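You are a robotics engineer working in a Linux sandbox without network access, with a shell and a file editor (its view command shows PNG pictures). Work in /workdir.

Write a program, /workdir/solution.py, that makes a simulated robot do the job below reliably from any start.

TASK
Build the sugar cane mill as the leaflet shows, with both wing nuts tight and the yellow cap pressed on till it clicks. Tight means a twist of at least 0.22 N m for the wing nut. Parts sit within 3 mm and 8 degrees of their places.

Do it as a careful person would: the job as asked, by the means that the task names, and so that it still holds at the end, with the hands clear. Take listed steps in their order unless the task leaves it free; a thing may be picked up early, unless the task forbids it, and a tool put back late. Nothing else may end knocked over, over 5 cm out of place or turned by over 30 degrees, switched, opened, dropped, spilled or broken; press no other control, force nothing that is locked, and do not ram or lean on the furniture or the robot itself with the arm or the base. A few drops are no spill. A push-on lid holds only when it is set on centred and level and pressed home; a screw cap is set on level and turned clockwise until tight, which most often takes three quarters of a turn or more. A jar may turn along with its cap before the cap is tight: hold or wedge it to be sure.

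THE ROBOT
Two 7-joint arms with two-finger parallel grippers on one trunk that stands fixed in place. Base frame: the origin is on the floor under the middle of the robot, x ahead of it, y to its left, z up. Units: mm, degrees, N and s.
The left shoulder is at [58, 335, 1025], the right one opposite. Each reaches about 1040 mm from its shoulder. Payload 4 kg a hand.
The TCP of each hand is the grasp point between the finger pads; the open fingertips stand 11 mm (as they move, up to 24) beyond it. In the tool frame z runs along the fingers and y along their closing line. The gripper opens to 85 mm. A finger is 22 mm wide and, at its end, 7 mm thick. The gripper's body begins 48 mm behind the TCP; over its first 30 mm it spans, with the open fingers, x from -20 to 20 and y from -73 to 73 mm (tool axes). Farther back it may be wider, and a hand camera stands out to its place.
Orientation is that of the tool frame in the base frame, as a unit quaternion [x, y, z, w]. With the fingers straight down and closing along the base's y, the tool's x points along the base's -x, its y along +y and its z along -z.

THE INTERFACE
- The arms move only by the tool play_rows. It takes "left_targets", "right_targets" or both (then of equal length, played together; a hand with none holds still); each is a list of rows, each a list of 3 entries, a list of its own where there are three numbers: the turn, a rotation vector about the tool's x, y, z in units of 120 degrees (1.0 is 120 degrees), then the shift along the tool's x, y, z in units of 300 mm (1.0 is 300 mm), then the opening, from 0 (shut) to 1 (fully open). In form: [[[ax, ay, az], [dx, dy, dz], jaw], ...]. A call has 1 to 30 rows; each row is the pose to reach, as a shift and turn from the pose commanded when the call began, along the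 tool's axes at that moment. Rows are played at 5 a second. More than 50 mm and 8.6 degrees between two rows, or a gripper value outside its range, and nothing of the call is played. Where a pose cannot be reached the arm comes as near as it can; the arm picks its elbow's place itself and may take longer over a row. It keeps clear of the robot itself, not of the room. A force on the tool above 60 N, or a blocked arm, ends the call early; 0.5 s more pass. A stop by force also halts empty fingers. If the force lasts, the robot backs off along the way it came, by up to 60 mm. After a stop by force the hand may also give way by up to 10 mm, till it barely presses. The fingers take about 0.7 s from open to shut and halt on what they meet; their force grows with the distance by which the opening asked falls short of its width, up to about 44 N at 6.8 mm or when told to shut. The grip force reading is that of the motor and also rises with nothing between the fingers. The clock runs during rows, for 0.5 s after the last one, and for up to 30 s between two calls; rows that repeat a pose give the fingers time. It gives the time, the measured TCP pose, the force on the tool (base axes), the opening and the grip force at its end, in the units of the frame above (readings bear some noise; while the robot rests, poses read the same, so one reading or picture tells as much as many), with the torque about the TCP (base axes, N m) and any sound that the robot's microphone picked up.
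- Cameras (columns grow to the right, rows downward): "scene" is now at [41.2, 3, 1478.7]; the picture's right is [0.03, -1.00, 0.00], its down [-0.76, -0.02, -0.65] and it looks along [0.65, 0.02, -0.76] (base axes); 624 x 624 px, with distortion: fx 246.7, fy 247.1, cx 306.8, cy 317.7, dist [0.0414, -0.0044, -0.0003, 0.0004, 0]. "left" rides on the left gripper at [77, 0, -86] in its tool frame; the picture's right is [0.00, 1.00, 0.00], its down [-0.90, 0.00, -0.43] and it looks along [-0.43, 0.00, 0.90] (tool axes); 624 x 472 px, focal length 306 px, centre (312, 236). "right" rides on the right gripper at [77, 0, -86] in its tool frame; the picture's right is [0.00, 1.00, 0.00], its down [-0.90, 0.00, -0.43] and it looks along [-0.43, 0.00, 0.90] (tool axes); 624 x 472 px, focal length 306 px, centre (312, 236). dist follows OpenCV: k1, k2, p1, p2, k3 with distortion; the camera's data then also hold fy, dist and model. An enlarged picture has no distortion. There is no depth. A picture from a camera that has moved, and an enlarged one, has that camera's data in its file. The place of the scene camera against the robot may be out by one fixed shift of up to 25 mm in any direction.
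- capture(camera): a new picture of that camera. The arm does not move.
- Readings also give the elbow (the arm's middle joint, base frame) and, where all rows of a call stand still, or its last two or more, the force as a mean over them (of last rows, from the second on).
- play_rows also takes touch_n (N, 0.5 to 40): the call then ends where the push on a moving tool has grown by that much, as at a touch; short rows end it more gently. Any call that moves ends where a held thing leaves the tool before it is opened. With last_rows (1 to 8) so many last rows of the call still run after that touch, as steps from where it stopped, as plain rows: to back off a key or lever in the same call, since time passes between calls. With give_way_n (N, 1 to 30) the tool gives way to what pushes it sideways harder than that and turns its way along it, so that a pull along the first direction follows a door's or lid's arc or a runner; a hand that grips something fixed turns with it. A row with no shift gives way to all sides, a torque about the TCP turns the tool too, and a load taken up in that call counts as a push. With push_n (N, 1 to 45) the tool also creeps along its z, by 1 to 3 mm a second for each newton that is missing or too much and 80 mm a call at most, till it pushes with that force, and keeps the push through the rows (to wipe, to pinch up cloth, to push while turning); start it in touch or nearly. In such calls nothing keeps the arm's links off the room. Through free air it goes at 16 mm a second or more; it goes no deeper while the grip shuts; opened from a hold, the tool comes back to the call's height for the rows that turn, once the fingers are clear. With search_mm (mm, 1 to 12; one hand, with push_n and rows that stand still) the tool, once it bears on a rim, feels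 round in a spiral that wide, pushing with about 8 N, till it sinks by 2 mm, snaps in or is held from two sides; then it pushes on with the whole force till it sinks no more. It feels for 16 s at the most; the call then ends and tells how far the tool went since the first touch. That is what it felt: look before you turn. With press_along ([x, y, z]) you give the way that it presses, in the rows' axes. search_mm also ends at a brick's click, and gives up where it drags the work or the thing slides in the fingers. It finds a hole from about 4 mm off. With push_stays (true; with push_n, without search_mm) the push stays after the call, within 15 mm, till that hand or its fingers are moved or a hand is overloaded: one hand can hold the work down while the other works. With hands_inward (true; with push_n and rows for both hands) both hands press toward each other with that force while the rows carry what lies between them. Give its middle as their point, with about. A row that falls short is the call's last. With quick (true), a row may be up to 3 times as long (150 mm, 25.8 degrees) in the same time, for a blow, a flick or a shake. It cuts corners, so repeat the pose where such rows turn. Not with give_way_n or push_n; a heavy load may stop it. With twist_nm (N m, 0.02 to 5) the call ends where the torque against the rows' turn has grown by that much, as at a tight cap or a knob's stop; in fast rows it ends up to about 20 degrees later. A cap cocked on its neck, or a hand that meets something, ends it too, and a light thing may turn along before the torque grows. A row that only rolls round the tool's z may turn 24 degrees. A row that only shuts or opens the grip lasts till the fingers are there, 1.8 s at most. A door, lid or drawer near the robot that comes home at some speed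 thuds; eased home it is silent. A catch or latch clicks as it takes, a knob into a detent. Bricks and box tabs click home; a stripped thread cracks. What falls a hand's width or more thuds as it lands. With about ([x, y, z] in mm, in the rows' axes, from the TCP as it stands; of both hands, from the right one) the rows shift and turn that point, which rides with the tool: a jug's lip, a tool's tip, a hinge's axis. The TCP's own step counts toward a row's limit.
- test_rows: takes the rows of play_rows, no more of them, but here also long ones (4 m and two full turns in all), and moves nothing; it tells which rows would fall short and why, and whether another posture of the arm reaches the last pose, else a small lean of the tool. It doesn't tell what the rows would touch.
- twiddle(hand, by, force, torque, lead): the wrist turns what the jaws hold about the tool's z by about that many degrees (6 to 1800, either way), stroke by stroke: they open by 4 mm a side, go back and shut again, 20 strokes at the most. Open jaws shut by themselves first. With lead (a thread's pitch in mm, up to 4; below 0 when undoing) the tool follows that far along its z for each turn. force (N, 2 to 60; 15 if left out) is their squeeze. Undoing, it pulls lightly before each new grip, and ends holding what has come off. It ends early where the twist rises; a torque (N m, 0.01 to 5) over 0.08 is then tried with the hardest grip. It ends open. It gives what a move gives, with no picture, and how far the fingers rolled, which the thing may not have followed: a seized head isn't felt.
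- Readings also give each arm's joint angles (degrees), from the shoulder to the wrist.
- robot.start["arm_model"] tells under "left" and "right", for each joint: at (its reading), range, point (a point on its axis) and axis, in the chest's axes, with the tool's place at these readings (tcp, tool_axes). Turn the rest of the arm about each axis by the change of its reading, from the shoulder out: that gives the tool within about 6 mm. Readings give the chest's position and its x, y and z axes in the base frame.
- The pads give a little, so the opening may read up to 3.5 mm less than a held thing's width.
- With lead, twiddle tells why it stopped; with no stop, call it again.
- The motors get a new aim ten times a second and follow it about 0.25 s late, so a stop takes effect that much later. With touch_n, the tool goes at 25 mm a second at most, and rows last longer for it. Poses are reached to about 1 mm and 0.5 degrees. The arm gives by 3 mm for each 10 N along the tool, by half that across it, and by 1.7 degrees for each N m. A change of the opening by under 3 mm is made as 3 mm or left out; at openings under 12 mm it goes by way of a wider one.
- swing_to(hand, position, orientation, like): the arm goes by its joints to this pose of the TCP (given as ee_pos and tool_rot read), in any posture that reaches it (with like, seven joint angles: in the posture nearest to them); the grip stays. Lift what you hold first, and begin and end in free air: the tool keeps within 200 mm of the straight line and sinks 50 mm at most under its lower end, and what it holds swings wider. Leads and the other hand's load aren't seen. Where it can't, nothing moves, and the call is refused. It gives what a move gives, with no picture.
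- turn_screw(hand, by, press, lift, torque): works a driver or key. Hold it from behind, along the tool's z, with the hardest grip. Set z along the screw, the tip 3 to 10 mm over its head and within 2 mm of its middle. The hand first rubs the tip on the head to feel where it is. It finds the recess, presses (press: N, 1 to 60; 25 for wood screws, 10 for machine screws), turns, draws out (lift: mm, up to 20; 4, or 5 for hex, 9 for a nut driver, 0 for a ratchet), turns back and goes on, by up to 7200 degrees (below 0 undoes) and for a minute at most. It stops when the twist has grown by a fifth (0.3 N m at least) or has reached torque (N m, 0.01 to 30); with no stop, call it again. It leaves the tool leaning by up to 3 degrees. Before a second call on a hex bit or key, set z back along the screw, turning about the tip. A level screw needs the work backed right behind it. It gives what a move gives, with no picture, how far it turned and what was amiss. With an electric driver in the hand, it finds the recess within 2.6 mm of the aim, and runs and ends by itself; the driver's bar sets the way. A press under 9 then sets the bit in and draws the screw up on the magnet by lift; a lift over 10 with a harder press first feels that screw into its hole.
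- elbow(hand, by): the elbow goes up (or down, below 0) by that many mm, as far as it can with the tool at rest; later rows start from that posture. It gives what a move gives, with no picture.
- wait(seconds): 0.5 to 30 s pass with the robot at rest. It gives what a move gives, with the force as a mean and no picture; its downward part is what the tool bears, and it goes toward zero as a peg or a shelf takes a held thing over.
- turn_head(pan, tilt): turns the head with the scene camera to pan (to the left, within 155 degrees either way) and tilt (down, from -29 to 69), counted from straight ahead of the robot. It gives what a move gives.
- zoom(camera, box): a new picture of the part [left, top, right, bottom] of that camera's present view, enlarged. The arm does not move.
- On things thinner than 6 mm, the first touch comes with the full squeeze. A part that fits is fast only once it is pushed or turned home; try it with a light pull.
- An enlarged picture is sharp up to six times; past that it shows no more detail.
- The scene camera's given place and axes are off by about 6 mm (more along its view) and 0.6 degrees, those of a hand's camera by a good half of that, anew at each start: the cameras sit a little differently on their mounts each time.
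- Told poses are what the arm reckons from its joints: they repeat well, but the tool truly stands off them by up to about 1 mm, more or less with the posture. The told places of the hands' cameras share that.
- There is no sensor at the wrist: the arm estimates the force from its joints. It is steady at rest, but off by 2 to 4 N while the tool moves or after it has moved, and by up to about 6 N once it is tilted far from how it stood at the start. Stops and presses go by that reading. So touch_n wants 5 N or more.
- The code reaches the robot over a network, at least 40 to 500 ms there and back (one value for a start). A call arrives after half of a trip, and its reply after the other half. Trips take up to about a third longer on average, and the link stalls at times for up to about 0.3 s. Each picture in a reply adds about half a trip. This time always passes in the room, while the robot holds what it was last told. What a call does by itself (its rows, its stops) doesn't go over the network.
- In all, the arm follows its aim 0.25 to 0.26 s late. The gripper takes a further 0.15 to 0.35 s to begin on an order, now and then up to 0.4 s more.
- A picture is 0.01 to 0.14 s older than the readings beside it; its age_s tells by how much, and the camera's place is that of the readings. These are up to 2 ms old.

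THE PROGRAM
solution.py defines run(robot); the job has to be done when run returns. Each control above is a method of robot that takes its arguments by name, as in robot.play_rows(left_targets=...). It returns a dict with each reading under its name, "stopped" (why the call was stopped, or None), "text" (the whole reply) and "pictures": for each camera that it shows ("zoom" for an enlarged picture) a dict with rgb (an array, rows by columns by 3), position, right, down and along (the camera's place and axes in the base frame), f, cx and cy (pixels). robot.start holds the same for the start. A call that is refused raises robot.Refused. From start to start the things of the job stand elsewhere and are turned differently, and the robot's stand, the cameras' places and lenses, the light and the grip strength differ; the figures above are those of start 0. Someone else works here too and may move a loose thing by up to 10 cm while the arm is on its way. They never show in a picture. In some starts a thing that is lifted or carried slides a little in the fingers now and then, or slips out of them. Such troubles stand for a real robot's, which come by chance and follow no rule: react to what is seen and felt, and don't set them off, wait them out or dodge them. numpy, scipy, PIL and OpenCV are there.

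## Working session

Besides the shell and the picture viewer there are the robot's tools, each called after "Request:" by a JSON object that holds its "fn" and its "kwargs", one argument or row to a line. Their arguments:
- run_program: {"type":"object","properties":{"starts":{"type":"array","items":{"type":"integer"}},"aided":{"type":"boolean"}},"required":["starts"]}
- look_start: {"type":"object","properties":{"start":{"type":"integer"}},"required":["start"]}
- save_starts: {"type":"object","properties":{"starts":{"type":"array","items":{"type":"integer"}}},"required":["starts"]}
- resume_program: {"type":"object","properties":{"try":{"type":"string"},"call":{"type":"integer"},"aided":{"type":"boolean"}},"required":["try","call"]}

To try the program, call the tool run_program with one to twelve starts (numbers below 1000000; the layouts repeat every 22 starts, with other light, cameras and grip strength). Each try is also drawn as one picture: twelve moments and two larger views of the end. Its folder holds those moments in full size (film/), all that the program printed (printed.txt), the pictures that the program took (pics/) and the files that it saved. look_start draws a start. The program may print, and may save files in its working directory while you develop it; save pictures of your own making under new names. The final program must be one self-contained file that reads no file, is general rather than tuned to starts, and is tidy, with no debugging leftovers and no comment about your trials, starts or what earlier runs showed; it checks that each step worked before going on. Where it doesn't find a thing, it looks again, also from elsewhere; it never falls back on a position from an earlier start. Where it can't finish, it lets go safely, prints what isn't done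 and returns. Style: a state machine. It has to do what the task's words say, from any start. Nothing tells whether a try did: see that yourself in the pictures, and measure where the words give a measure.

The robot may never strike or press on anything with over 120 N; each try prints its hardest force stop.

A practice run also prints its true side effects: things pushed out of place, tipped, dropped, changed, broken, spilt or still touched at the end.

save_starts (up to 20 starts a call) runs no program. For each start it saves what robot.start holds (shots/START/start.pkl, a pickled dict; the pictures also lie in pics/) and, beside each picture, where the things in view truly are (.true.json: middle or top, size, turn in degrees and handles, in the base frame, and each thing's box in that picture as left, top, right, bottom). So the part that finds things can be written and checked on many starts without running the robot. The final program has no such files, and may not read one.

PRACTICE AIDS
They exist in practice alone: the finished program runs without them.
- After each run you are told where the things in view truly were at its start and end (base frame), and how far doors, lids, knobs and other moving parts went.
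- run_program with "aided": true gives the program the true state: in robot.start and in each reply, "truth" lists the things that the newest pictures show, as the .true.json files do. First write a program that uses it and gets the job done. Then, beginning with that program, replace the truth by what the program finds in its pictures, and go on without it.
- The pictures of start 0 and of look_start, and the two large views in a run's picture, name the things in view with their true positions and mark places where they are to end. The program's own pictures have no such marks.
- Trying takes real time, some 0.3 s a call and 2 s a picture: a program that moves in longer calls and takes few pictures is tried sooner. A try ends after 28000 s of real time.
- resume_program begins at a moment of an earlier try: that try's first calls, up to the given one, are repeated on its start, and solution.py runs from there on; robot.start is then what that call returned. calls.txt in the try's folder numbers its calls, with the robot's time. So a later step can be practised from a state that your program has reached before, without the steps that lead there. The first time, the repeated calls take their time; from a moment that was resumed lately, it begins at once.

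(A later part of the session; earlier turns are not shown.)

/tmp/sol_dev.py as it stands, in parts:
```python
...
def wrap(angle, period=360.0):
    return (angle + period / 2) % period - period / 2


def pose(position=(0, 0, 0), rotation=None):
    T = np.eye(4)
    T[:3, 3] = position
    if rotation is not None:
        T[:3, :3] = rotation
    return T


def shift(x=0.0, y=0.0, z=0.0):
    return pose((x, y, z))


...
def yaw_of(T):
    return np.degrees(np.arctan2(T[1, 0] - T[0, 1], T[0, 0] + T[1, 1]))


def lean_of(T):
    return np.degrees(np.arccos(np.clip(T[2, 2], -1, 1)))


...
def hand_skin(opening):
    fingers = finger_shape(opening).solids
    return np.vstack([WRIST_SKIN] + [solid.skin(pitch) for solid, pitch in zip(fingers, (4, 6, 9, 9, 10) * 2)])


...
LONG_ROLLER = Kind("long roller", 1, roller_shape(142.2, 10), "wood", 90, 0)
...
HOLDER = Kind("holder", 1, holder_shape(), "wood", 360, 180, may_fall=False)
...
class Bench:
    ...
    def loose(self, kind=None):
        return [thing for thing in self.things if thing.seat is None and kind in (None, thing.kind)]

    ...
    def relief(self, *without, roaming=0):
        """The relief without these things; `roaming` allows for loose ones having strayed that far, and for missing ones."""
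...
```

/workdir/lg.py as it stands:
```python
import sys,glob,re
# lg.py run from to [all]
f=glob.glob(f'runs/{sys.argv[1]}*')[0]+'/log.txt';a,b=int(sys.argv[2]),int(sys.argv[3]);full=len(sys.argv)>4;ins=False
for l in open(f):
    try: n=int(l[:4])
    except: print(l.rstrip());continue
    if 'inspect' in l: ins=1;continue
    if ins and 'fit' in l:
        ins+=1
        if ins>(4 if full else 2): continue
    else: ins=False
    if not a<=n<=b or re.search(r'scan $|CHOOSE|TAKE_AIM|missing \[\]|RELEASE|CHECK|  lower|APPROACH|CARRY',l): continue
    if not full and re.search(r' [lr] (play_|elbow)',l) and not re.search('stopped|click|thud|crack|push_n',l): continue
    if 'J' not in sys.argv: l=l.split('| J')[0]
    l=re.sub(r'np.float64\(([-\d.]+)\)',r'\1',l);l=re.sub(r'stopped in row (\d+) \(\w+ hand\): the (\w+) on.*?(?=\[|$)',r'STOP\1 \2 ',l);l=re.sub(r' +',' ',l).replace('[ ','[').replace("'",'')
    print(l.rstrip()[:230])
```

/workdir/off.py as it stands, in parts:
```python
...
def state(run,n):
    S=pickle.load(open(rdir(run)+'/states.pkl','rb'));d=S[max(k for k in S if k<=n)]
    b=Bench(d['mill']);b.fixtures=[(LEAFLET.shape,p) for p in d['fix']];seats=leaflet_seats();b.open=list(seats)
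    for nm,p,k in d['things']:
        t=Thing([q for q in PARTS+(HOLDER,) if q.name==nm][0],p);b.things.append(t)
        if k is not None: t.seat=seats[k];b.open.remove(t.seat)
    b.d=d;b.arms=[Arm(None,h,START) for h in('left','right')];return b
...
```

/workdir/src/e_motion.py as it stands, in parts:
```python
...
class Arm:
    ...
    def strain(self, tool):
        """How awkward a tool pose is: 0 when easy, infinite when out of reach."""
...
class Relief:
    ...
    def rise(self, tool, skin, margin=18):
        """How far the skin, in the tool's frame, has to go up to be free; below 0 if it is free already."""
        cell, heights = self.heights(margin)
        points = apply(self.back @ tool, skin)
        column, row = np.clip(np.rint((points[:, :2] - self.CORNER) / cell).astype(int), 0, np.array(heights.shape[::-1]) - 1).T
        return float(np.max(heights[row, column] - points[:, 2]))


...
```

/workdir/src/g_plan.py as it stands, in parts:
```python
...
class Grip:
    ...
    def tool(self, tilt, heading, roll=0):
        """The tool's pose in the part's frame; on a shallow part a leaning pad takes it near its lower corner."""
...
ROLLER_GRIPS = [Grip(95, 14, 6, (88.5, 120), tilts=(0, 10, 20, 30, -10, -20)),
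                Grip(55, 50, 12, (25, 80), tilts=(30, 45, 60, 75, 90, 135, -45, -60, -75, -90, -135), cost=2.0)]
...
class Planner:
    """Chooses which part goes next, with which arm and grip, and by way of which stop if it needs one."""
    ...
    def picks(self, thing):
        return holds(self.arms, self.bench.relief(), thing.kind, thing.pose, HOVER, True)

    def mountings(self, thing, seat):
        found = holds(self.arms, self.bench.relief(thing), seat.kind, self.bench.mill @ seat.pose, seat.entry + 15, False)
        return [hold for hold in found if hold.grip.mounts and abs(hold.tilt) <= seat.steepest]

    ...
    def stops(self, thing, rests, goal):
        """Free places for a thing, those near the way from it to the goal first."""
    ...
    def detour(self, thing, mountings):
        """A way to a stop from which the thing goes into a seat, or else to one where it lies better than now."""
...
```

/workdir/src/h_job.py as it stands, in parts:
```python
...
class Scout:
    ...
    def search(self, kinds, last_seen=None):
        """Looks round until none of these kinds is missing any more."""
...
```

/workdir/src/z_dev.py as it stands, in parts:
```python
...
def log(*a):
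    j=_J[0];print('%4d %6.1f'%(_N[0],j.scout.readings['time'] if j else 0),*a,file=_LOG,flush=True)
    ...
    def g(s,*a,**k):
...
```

View /tmp/a.png

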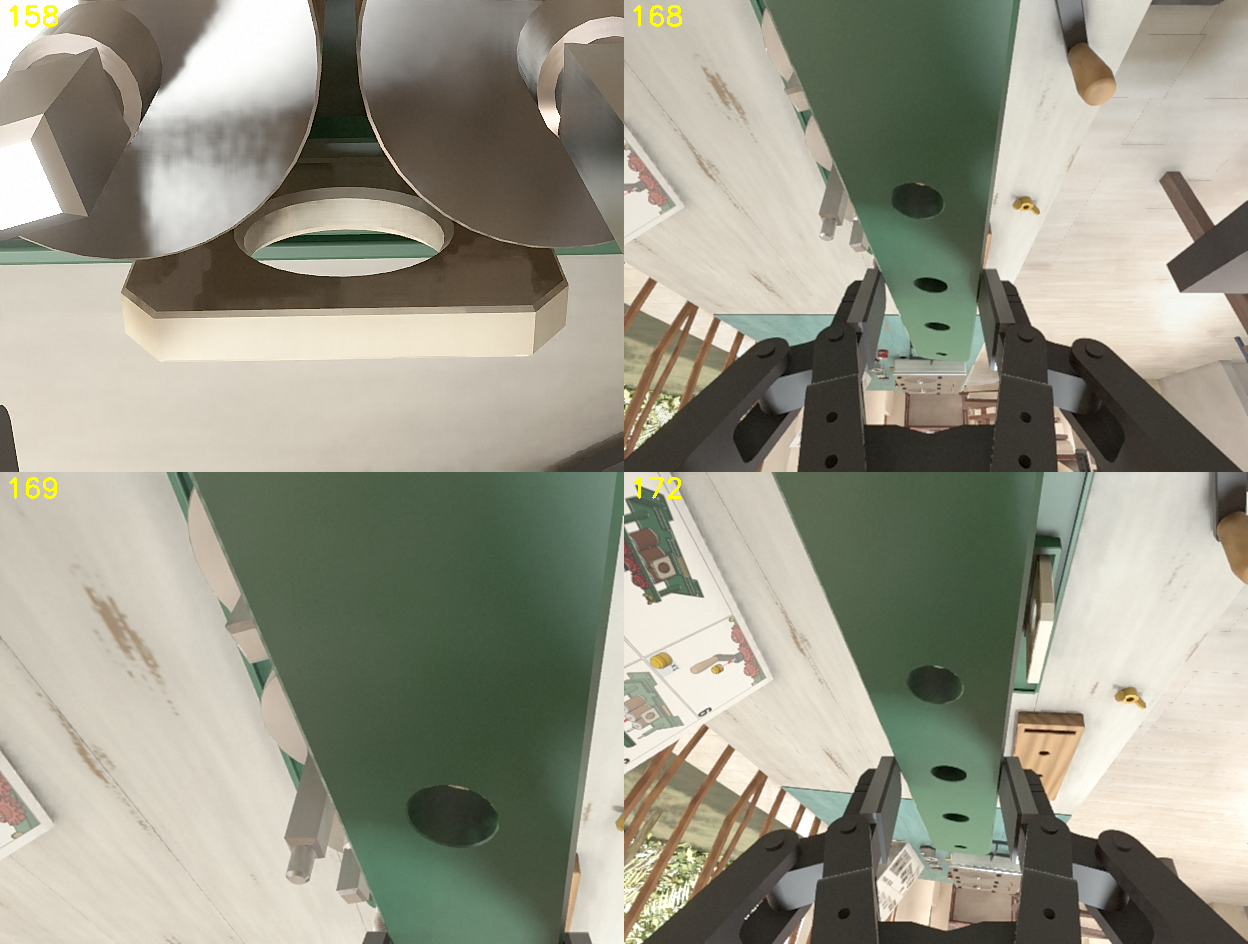

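```bash
cd /workdir && python - <<'E'
import re,glob,numpy as np
rows=[]
for f in glob.glob('runs/020*/log.txt'):
    for l in open(f):
        m=re.search(r' ([lr]) \w+ \d+ .*?\[([-\d. ]+)\] w.*\| J \[([-\d ]+)\] nom \[([-\d ]+)\] E \[([-\d ]+)\]',l)
        if m:
            J,N=(np.array(m.group(k).split(),int) for k in(3,4));rows.append((N[0],f[5:15],l[:4],m.group(1),m.group(2),J,N,m.group(5),'stopped' in l))
rows.sort(key=lambda r:-r[0]);seen=set()
for r in rows:
    k=(r[1],r[3],r[0]//3)
    if k not in seen and len(seen)<22: seen.add(k);print(*r[1:])
E
grep -n "setback" runs/020_start5/log.txt | head -3; python lg.py 020_start5 66 76 all J | cut -c1-220 | head -20
```

```text
020_start5   63 l  517.1 -231.5  822.4 [ 46  63 -17  46  19  63 -16] [51 62  0 46  1 62 -9]  325   66 1218 False
020_start4  450 r 518.5 135.1 766.8 [  55   64   17   52   -9   67 -118] [  49   64    0   52    8   67 -126]  282  -21 1205 False
020_start1   17 l  556.1 -172.9  810.4 [ 39  62 -21  51  25  61 -28] [ 47  60   0  52   3  59 -18]  353  102 1223 False
020_start0  456 r 648.  129.1 933.5 [ 55  52  22  55   5  54 -47] [ 47  52   0  54  26  56 -58]  255  -59 1281 False
020_start9  208 l 433.8   0.8 920.1 [ 61  28  22  96  -5  50 -38] [ 46  27   0  96   9  50 -51]  164  156 1394 False
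020_start4   82 r 546.4 184.2 890.7 [44 56 -7 47  5 68  5] [46 56  0 47 -1 67  8]  316  -94 1261 False
020_start7  453 l 518.5 -59.  784.  [ 48  50   8  80   1  42 -44] [ 44  50   0  80  10  43 -51]  281   92 1293 False
020_start0  542 r 664.7  65.8 954.5 [ 50  59  22  34   7  80 -70] [ 44  59   0  33  27  82 -76]  299  -56 1237 False
020_start5   23 l  590.4 -141.7  811.2 [ 37  62 -15  51  18  60 -22] [ 43  60   0  52   3  58 -14]  357  112 1227 False
020_start4  267 r 518.8  90.2 802.6 [ 30  59 -28  63  26  64  92] [ 43  55   0  64   0  61 107]  372 -153 1246 False
020_start2   17 l 469.8 -49.8 810.3 [ 30  50 -24  79  22  56 -29] [ 43  47   0  80   0  53 -13]  341  174 1297 False
020_start0  556 r 686.4  44.  940.9 [ 46  60  21  33   6  79 -67] [ 41  60   0  33  26  80 -73]  317  -68 1230 False
020_start9  176 l 587.7 -64.6 896.3 [ 47  50  16  59  -7  64 -34] [ 40  49   0  59   7  65 -43]  284   99 1296 False
020_start7   97 l  606.1 -109.5  819.2 [ 36  53  -8  71  16  38 -21] [ 40  52   0  71   6  37 -15]  332  135 1280 False
020_start4   70 r 588.2  92.3 821.7 [ 39  55  -1  62   3  53 -11] [ 39  55   0  62   2  53 -10]  331 -120 1269 False
020_start8   70 r 586.3  92.4 822.5 [ 38  54  -4  63   6  53 -12] [ 39  54   0  63   2  53 -10]  334 -125 1270 False
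020_start1   64 r 589.3  92.2 822.  [ 37  55  -5  62   7  54 -13] [ 39  55   0  62   2  53 -10]  339 -129 1267 False
020_start2   70 r 586.9  92.2 821.8 [ 38  55  -4  62   6  54 -12] [ 39  55   0  62   2  54 -10]  335 -124 1268 False
020_start9  151 l 603.6 -46.2 895.2 [ 46  50  19  59  -9  64 -31] [ 38  49   0  58   7  65 -40]  290  103 1294 False
020_start4  152 l 489.3  -8.2 798.8 [ 21  51 -31  83  30  54  33] [38 47  0 84  0 50 55]  367  218 1290 False
020_start7  110 l  647.7 -104.8  793.6 [ 35  58  -7  64  16  38 -19] [ 38  58   0  64   7  38 -13]  355  129 1248 True
020_start4   73 r 635.5  92.5 835.  [36 60 -2 48  3 62 -8] [37 60  0 49  1 62 -8]  356 -120 1238 False
113:  63  175.8   setback the left arm did not get there: None 
119:  65  178.3   setback the left arm did not get there: None 
125:  67  180.6   setback the left arm did not get there: None 
 66 179.6 l play_ 1 [516.9 -231.3 822.7] w70.8 F [-1. 0.2 -0.1] Tz0.04 | J [46 63 -17 46 19 63 -16] nom [51 62 0 46 1 62 -9] E [325 67 1218]
 67 180.6 l play_ 4 [516.9 -231.3 822.7] w70.8 F [-0.9 0.1 -0.1] Tz0.04 | J [46 63 -17 46 19 63 -16] nom [51 62 0 46 1 62 -9] E [325 67 1218]
 67 180.6 setback the left arm did not get there: None
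 67 180.6 plan bush [499.3 -258.5 730.3] lean0 left w 30 tilt 10 roll 0 open 46 cost0.5 seat [0. 54. -10.] cpu0.2
 68 181.9 l play_ 1 [516.9 -231.3 822.7] w70.8 F [-1. 0.1 -0.1] Tz0.05 | J [46 63 -17 46 19 63 -16] nom [51 62 0 46 1 62 -9] E [325 67 1218]
 69 183.0 l play_ 4 [516.9 -231.3 822.7] w70.8 F [-0.9 0.2 -0.1] Tz0.04 | J [46 63 -17 46 19 63 -16] nom [51 62 0 46 1 62 -9] E [325 67 1218]
 69 183.0 setback the left arm did not get there: None
 69 183.0 plan bush [499.3 -258.5 730.3] lean0 left w 30 tilt 10 roll 0 open 46 cost0.5 seat [0. 54. -10.] cpu0.2
 70 184.3 l play_ 1 [516.9 -231.3 822.7] w70.8 F [-0.9 0.1 0. ] Tz0.05 | J [46 63 -17 46 19 63 -16] nom [51 62 0 46 1 62 -9] E [325 67 1218]
 71 185.4 l play_ 4 [516.9 -231.3 822.7] w70.8 F [-0.9 0.2 -0.1] Tz0.05 | J [46 63 -17 46 19 63 -16] nom [51 62 0 46 1 62 -9] E [325 67 1218]
 71 185.4 setback the left arm did not get there: None
 71 185.4 plan bush [499.3 -258.5 730.3] lean0 left w 30 tilt 10 roll 0 open 46 cost0.5 seat [0. 54. -10.] cpu0.2
 72 186.7 l play_ 1 [516.9 -231.3 822.7] w70.8 F [-0.9 0.2 0. ] Tz0.04 | J [46 63 -17 46 19 63 -16] nom [51 62 0 46 1 62 -9] E [325 67 1218]
 73 187.8 l play_ 4 [516.9 -231.3 822.7] w70.8 F [-0.9 0.2 -0.1] Tz0.06 | J [46 63 -17 46 19 63 -16] nom [51 62 0 46 1 62 -9] E [325 67 1218]
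 73 187.8 setback the left arm did not get there: None
 73 187.8 plan bush [499.3 -258.5 730.3] lean0 left w 30 tilt 10 roll 0 open 46 cost0.5 seat [0. 54. -10.] cpu0.2
 74 189.1 l play_ 1 [516.9 -231.3 822.7] w70.8 F [-0.9 0.1 -0.1] Tz0.05 | J [46 63 -17 46 19 63 -16] nom [51 62 0 46 1 62 -9] E [325 67 1218]
 75 190.1 l play_ 4 [516.9 -231.3 822.7] w70.8 F [-0.9 0.2 -0.1] Tz0.05 | J [46 63 -17 46 19 63 -16] nom [51 62 0 46 1 62 -9] E [325 67 1218]
 75 190.1 setback the left arm did not get there: None
 75 190.1 plan bush [499.3 -258.5 730.3] lean0 left w 30 tilt 10 roll 0 open 46 cost0.5 seat [0. 54. -10.] cpu0.2
```

```bash
cd /workdir && cat > x.py <<'E'
from off import *
import time
b=state('020_start2',9999);P=Planner(b.arms,b)
t=b.loose(LONG_ROLLER)[0];print(b.mill[:3,3],yaw_of(b.mill),t.middle,t.pose[:3,2],[ (h.pose[:3,3],yaw_of(h.pose)) for h in b.loose(HOLDER)])
pk=P.picks(t);print(len(pk),[(h.arm.side[0],h.tilt,h.heading,round(h.cost,1)) for h in pk][:40])
s=[s for s in b.open if s.kind is LONG_ROLLER][0];ms=P.mountings(t,s);print(len(ms),sorted({(h.arm.side[0],h.grip.width,h.tilt) for h in ms}))
st=list(P.stops(t,sorted(LONG_ROLLER.rests,key=lean_of),b.mill[:3,3]));print(len(st),[round(lean_of(r)) for r in LONG_ROLLER.rests])
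E
python x.py; python -c "
import cv2,glob
f=sorted(glob.glob('runs/020_start2/film/*.png'))[-1];im=cv2.imread(f);print(im.shape);cv2.imwrite('/tmp/a.png',cv2.resize(im,None,fx=800/im.shape[1],fy=800/im.shape[1]))"
```

```text
[639.65  39.26 760.84] 0.05154683048861276 [461.82 438.11 745.76] [-1.    0.02  0.  ] [(array([589.13, 410.68, 720.84]), np.float64(-90.24842952444604))]
2 [('l', 90, 0, np.float64(4.0)), ('l', -90, 180, np.float64(1.0))]
195 [('l', 14, -20), ('l', 14, -10), ('l', 14, 0), ('l', 14, 10), ('l', 14, 20), ('l', 14, 30), ('r', 14, -20), ('r', 14, -10), ('r', 14, 0), ('r', 14, 10), ('r', 14, 20), ('r', 14, 30)]
43 [0, 90]
(400, 640, 3)
```

View /tmp/a.png

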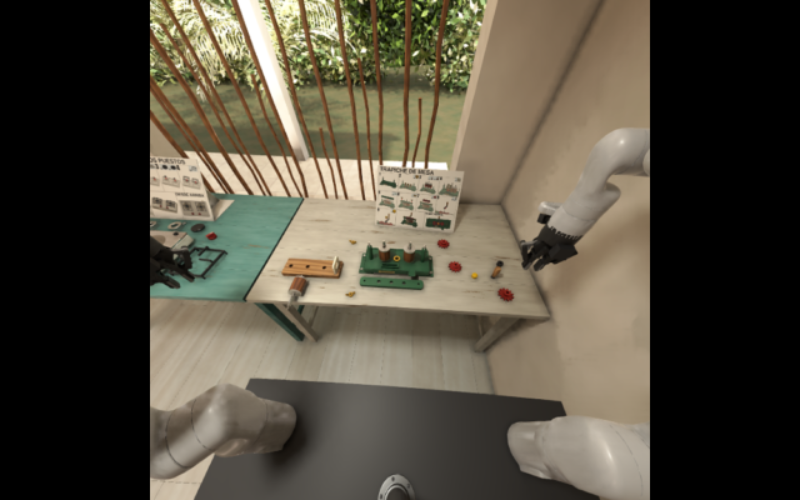

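```bash
cd /workdir && cat >> x.py <<'E'
rel=b.relief(t);g=ROLLER_GRIPS[1];a=b.arms[0]
for nm,stop in [('hole',s_) for s_ in st[:3]]+[('seat',b.mill@s.pose)]:
    print(nm,stop[:3,3])
    for tilt in(90,60,45):
        o=[]
        for h in range(0,360,15):
            T=stop@g.tool(tilt,h);sn=a.strain(T)+a.strain(shift(z=55)@T)
            if np.isfinite(sn): o.append('%d:%.1f/%.0f'%(wrap(yaw_of(stop)+h),sn/2,rel.rise(T,hand_skin(57),1)))
        print('  ',tilt,' '.join(o))
mt={s:ms};t0=time.time();print(P.detour(t,mt),time.time()-t0)
E
python x.py | tail -17 | cut -c1-200; python p1.py 2 5 10 | cut -c1-420
```

```text
hole [589.55 507.98 727.24]
   90 -60:3.1/93 -45:3.9/89 89:3.3/61 104:3.4/101
   60 -90:3.7/1 -75:1.8/-1 -60:2.2/-12 -45:2.9/-27 -30:4.1/-27 74:3.4/-27 89:2.5/-27 104:2.0/-27 119:1.8/-27
   45 -90:1.6/-27 -75:1.6/-27 -60:1.7/-27 -45:2.0/-27 -30:2.7/-27 59:3.3/-27 74:2.3/-27 89:1.8/-27 104:1.6/-27 119:1.5/-27 134:2.0/-27 -105:4.5/-27
hole [589.23 433.28 727.24]
   90 -75:3.5/97 -60:3.5/93 89:3.2/96
   60 -90:1.9/-27 -75:2.1/-27 -60:2.6/-27 -45:3.6/-27 74:3.0/4 89:2.3/4 104:2.0/4 119:2.4/-27
   45 -90:1.6/-27 -75:1.7/-27 -60:1.9/-27 -45:2.4/-27 -30:3.5/-27 59:2.9/-27 74:2.1/-27 89:1.8/-27 104:1.7/-27 119:1.7/-27 134:2.6/-27 -105:1.8/-27
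hole [588.91 358.68 727.24]
   90 -75:3.3/97 74:3.5/36 89:3.5/125
   60 -90:2.0/-27 -75:2.4/-27 -60:3.1/-27 59:3.7/13 74:2.7/9 89:2.2/5 104:1.9/9 -105:2.2/-27
   45 -90:1.7/-27 -75:1.8/-27 -60:2.2/-27 -45:3.0/-27 44:3.6/8 59:2.5/2 74:2.0/-3 89:1.7/-14 104:1.7/-8 119:1.8/2 134:4.0/8 -120:2.2/-27 -105:1.7/-27
seat [639.65  39.26 754.24]
   90 30:3.7/89 45:2.6/89 -104:2.9/90 -89:3.2/115 -74:4.6/90
   60 15:3.5/45 30:2.4/73 45:1.8/69 60:1.7/63 -119:4.3/63 -104:1.6/60 -89:2.0/58 -74:2.9/60
   45 0:2.9/44 15:1.8/48 30:1.4/64 45:1.2/59 60:1.1/51 -119:1.9/51 -104:1.1/46 -89:1.3/43 -74:1.6/46 -59:2.3/51
None 2.597574472427368
2 [640.  39.] bus:l0 bus:l10 bus:r10 rol:l60(7) rol:l20 rol:r20 gui:l0 bea:l0r6 nut:l0 [l10,18 (1)->[-120.    0.]] nut:r0 gea:r10 gea:r10 gea:r10 cra:r10 cap:r10 10
5 [640.  90.] bus:l10 bus:l10 bus:l10 rol:l60(9) rol:l10 rol:l10 gui:l0 bea:l0 nut:l0 nut:l0 gea:l20 gea:r10 gea:r20 [r20,22 (4)->[-120.    7.]] cra:l0 cap:l10 8
10 [642. -59.] bus:r0 bus:r0 bus:l20 rol:l-60(7) rol:l10 rol:l20 gui:r10 bea:r10 nut:l0 [l-10,18 (1)->[-120.   50.]] nut:r0 gea:r0 gea:r0 gea:r20 cra:r0 cap:r0 7
```

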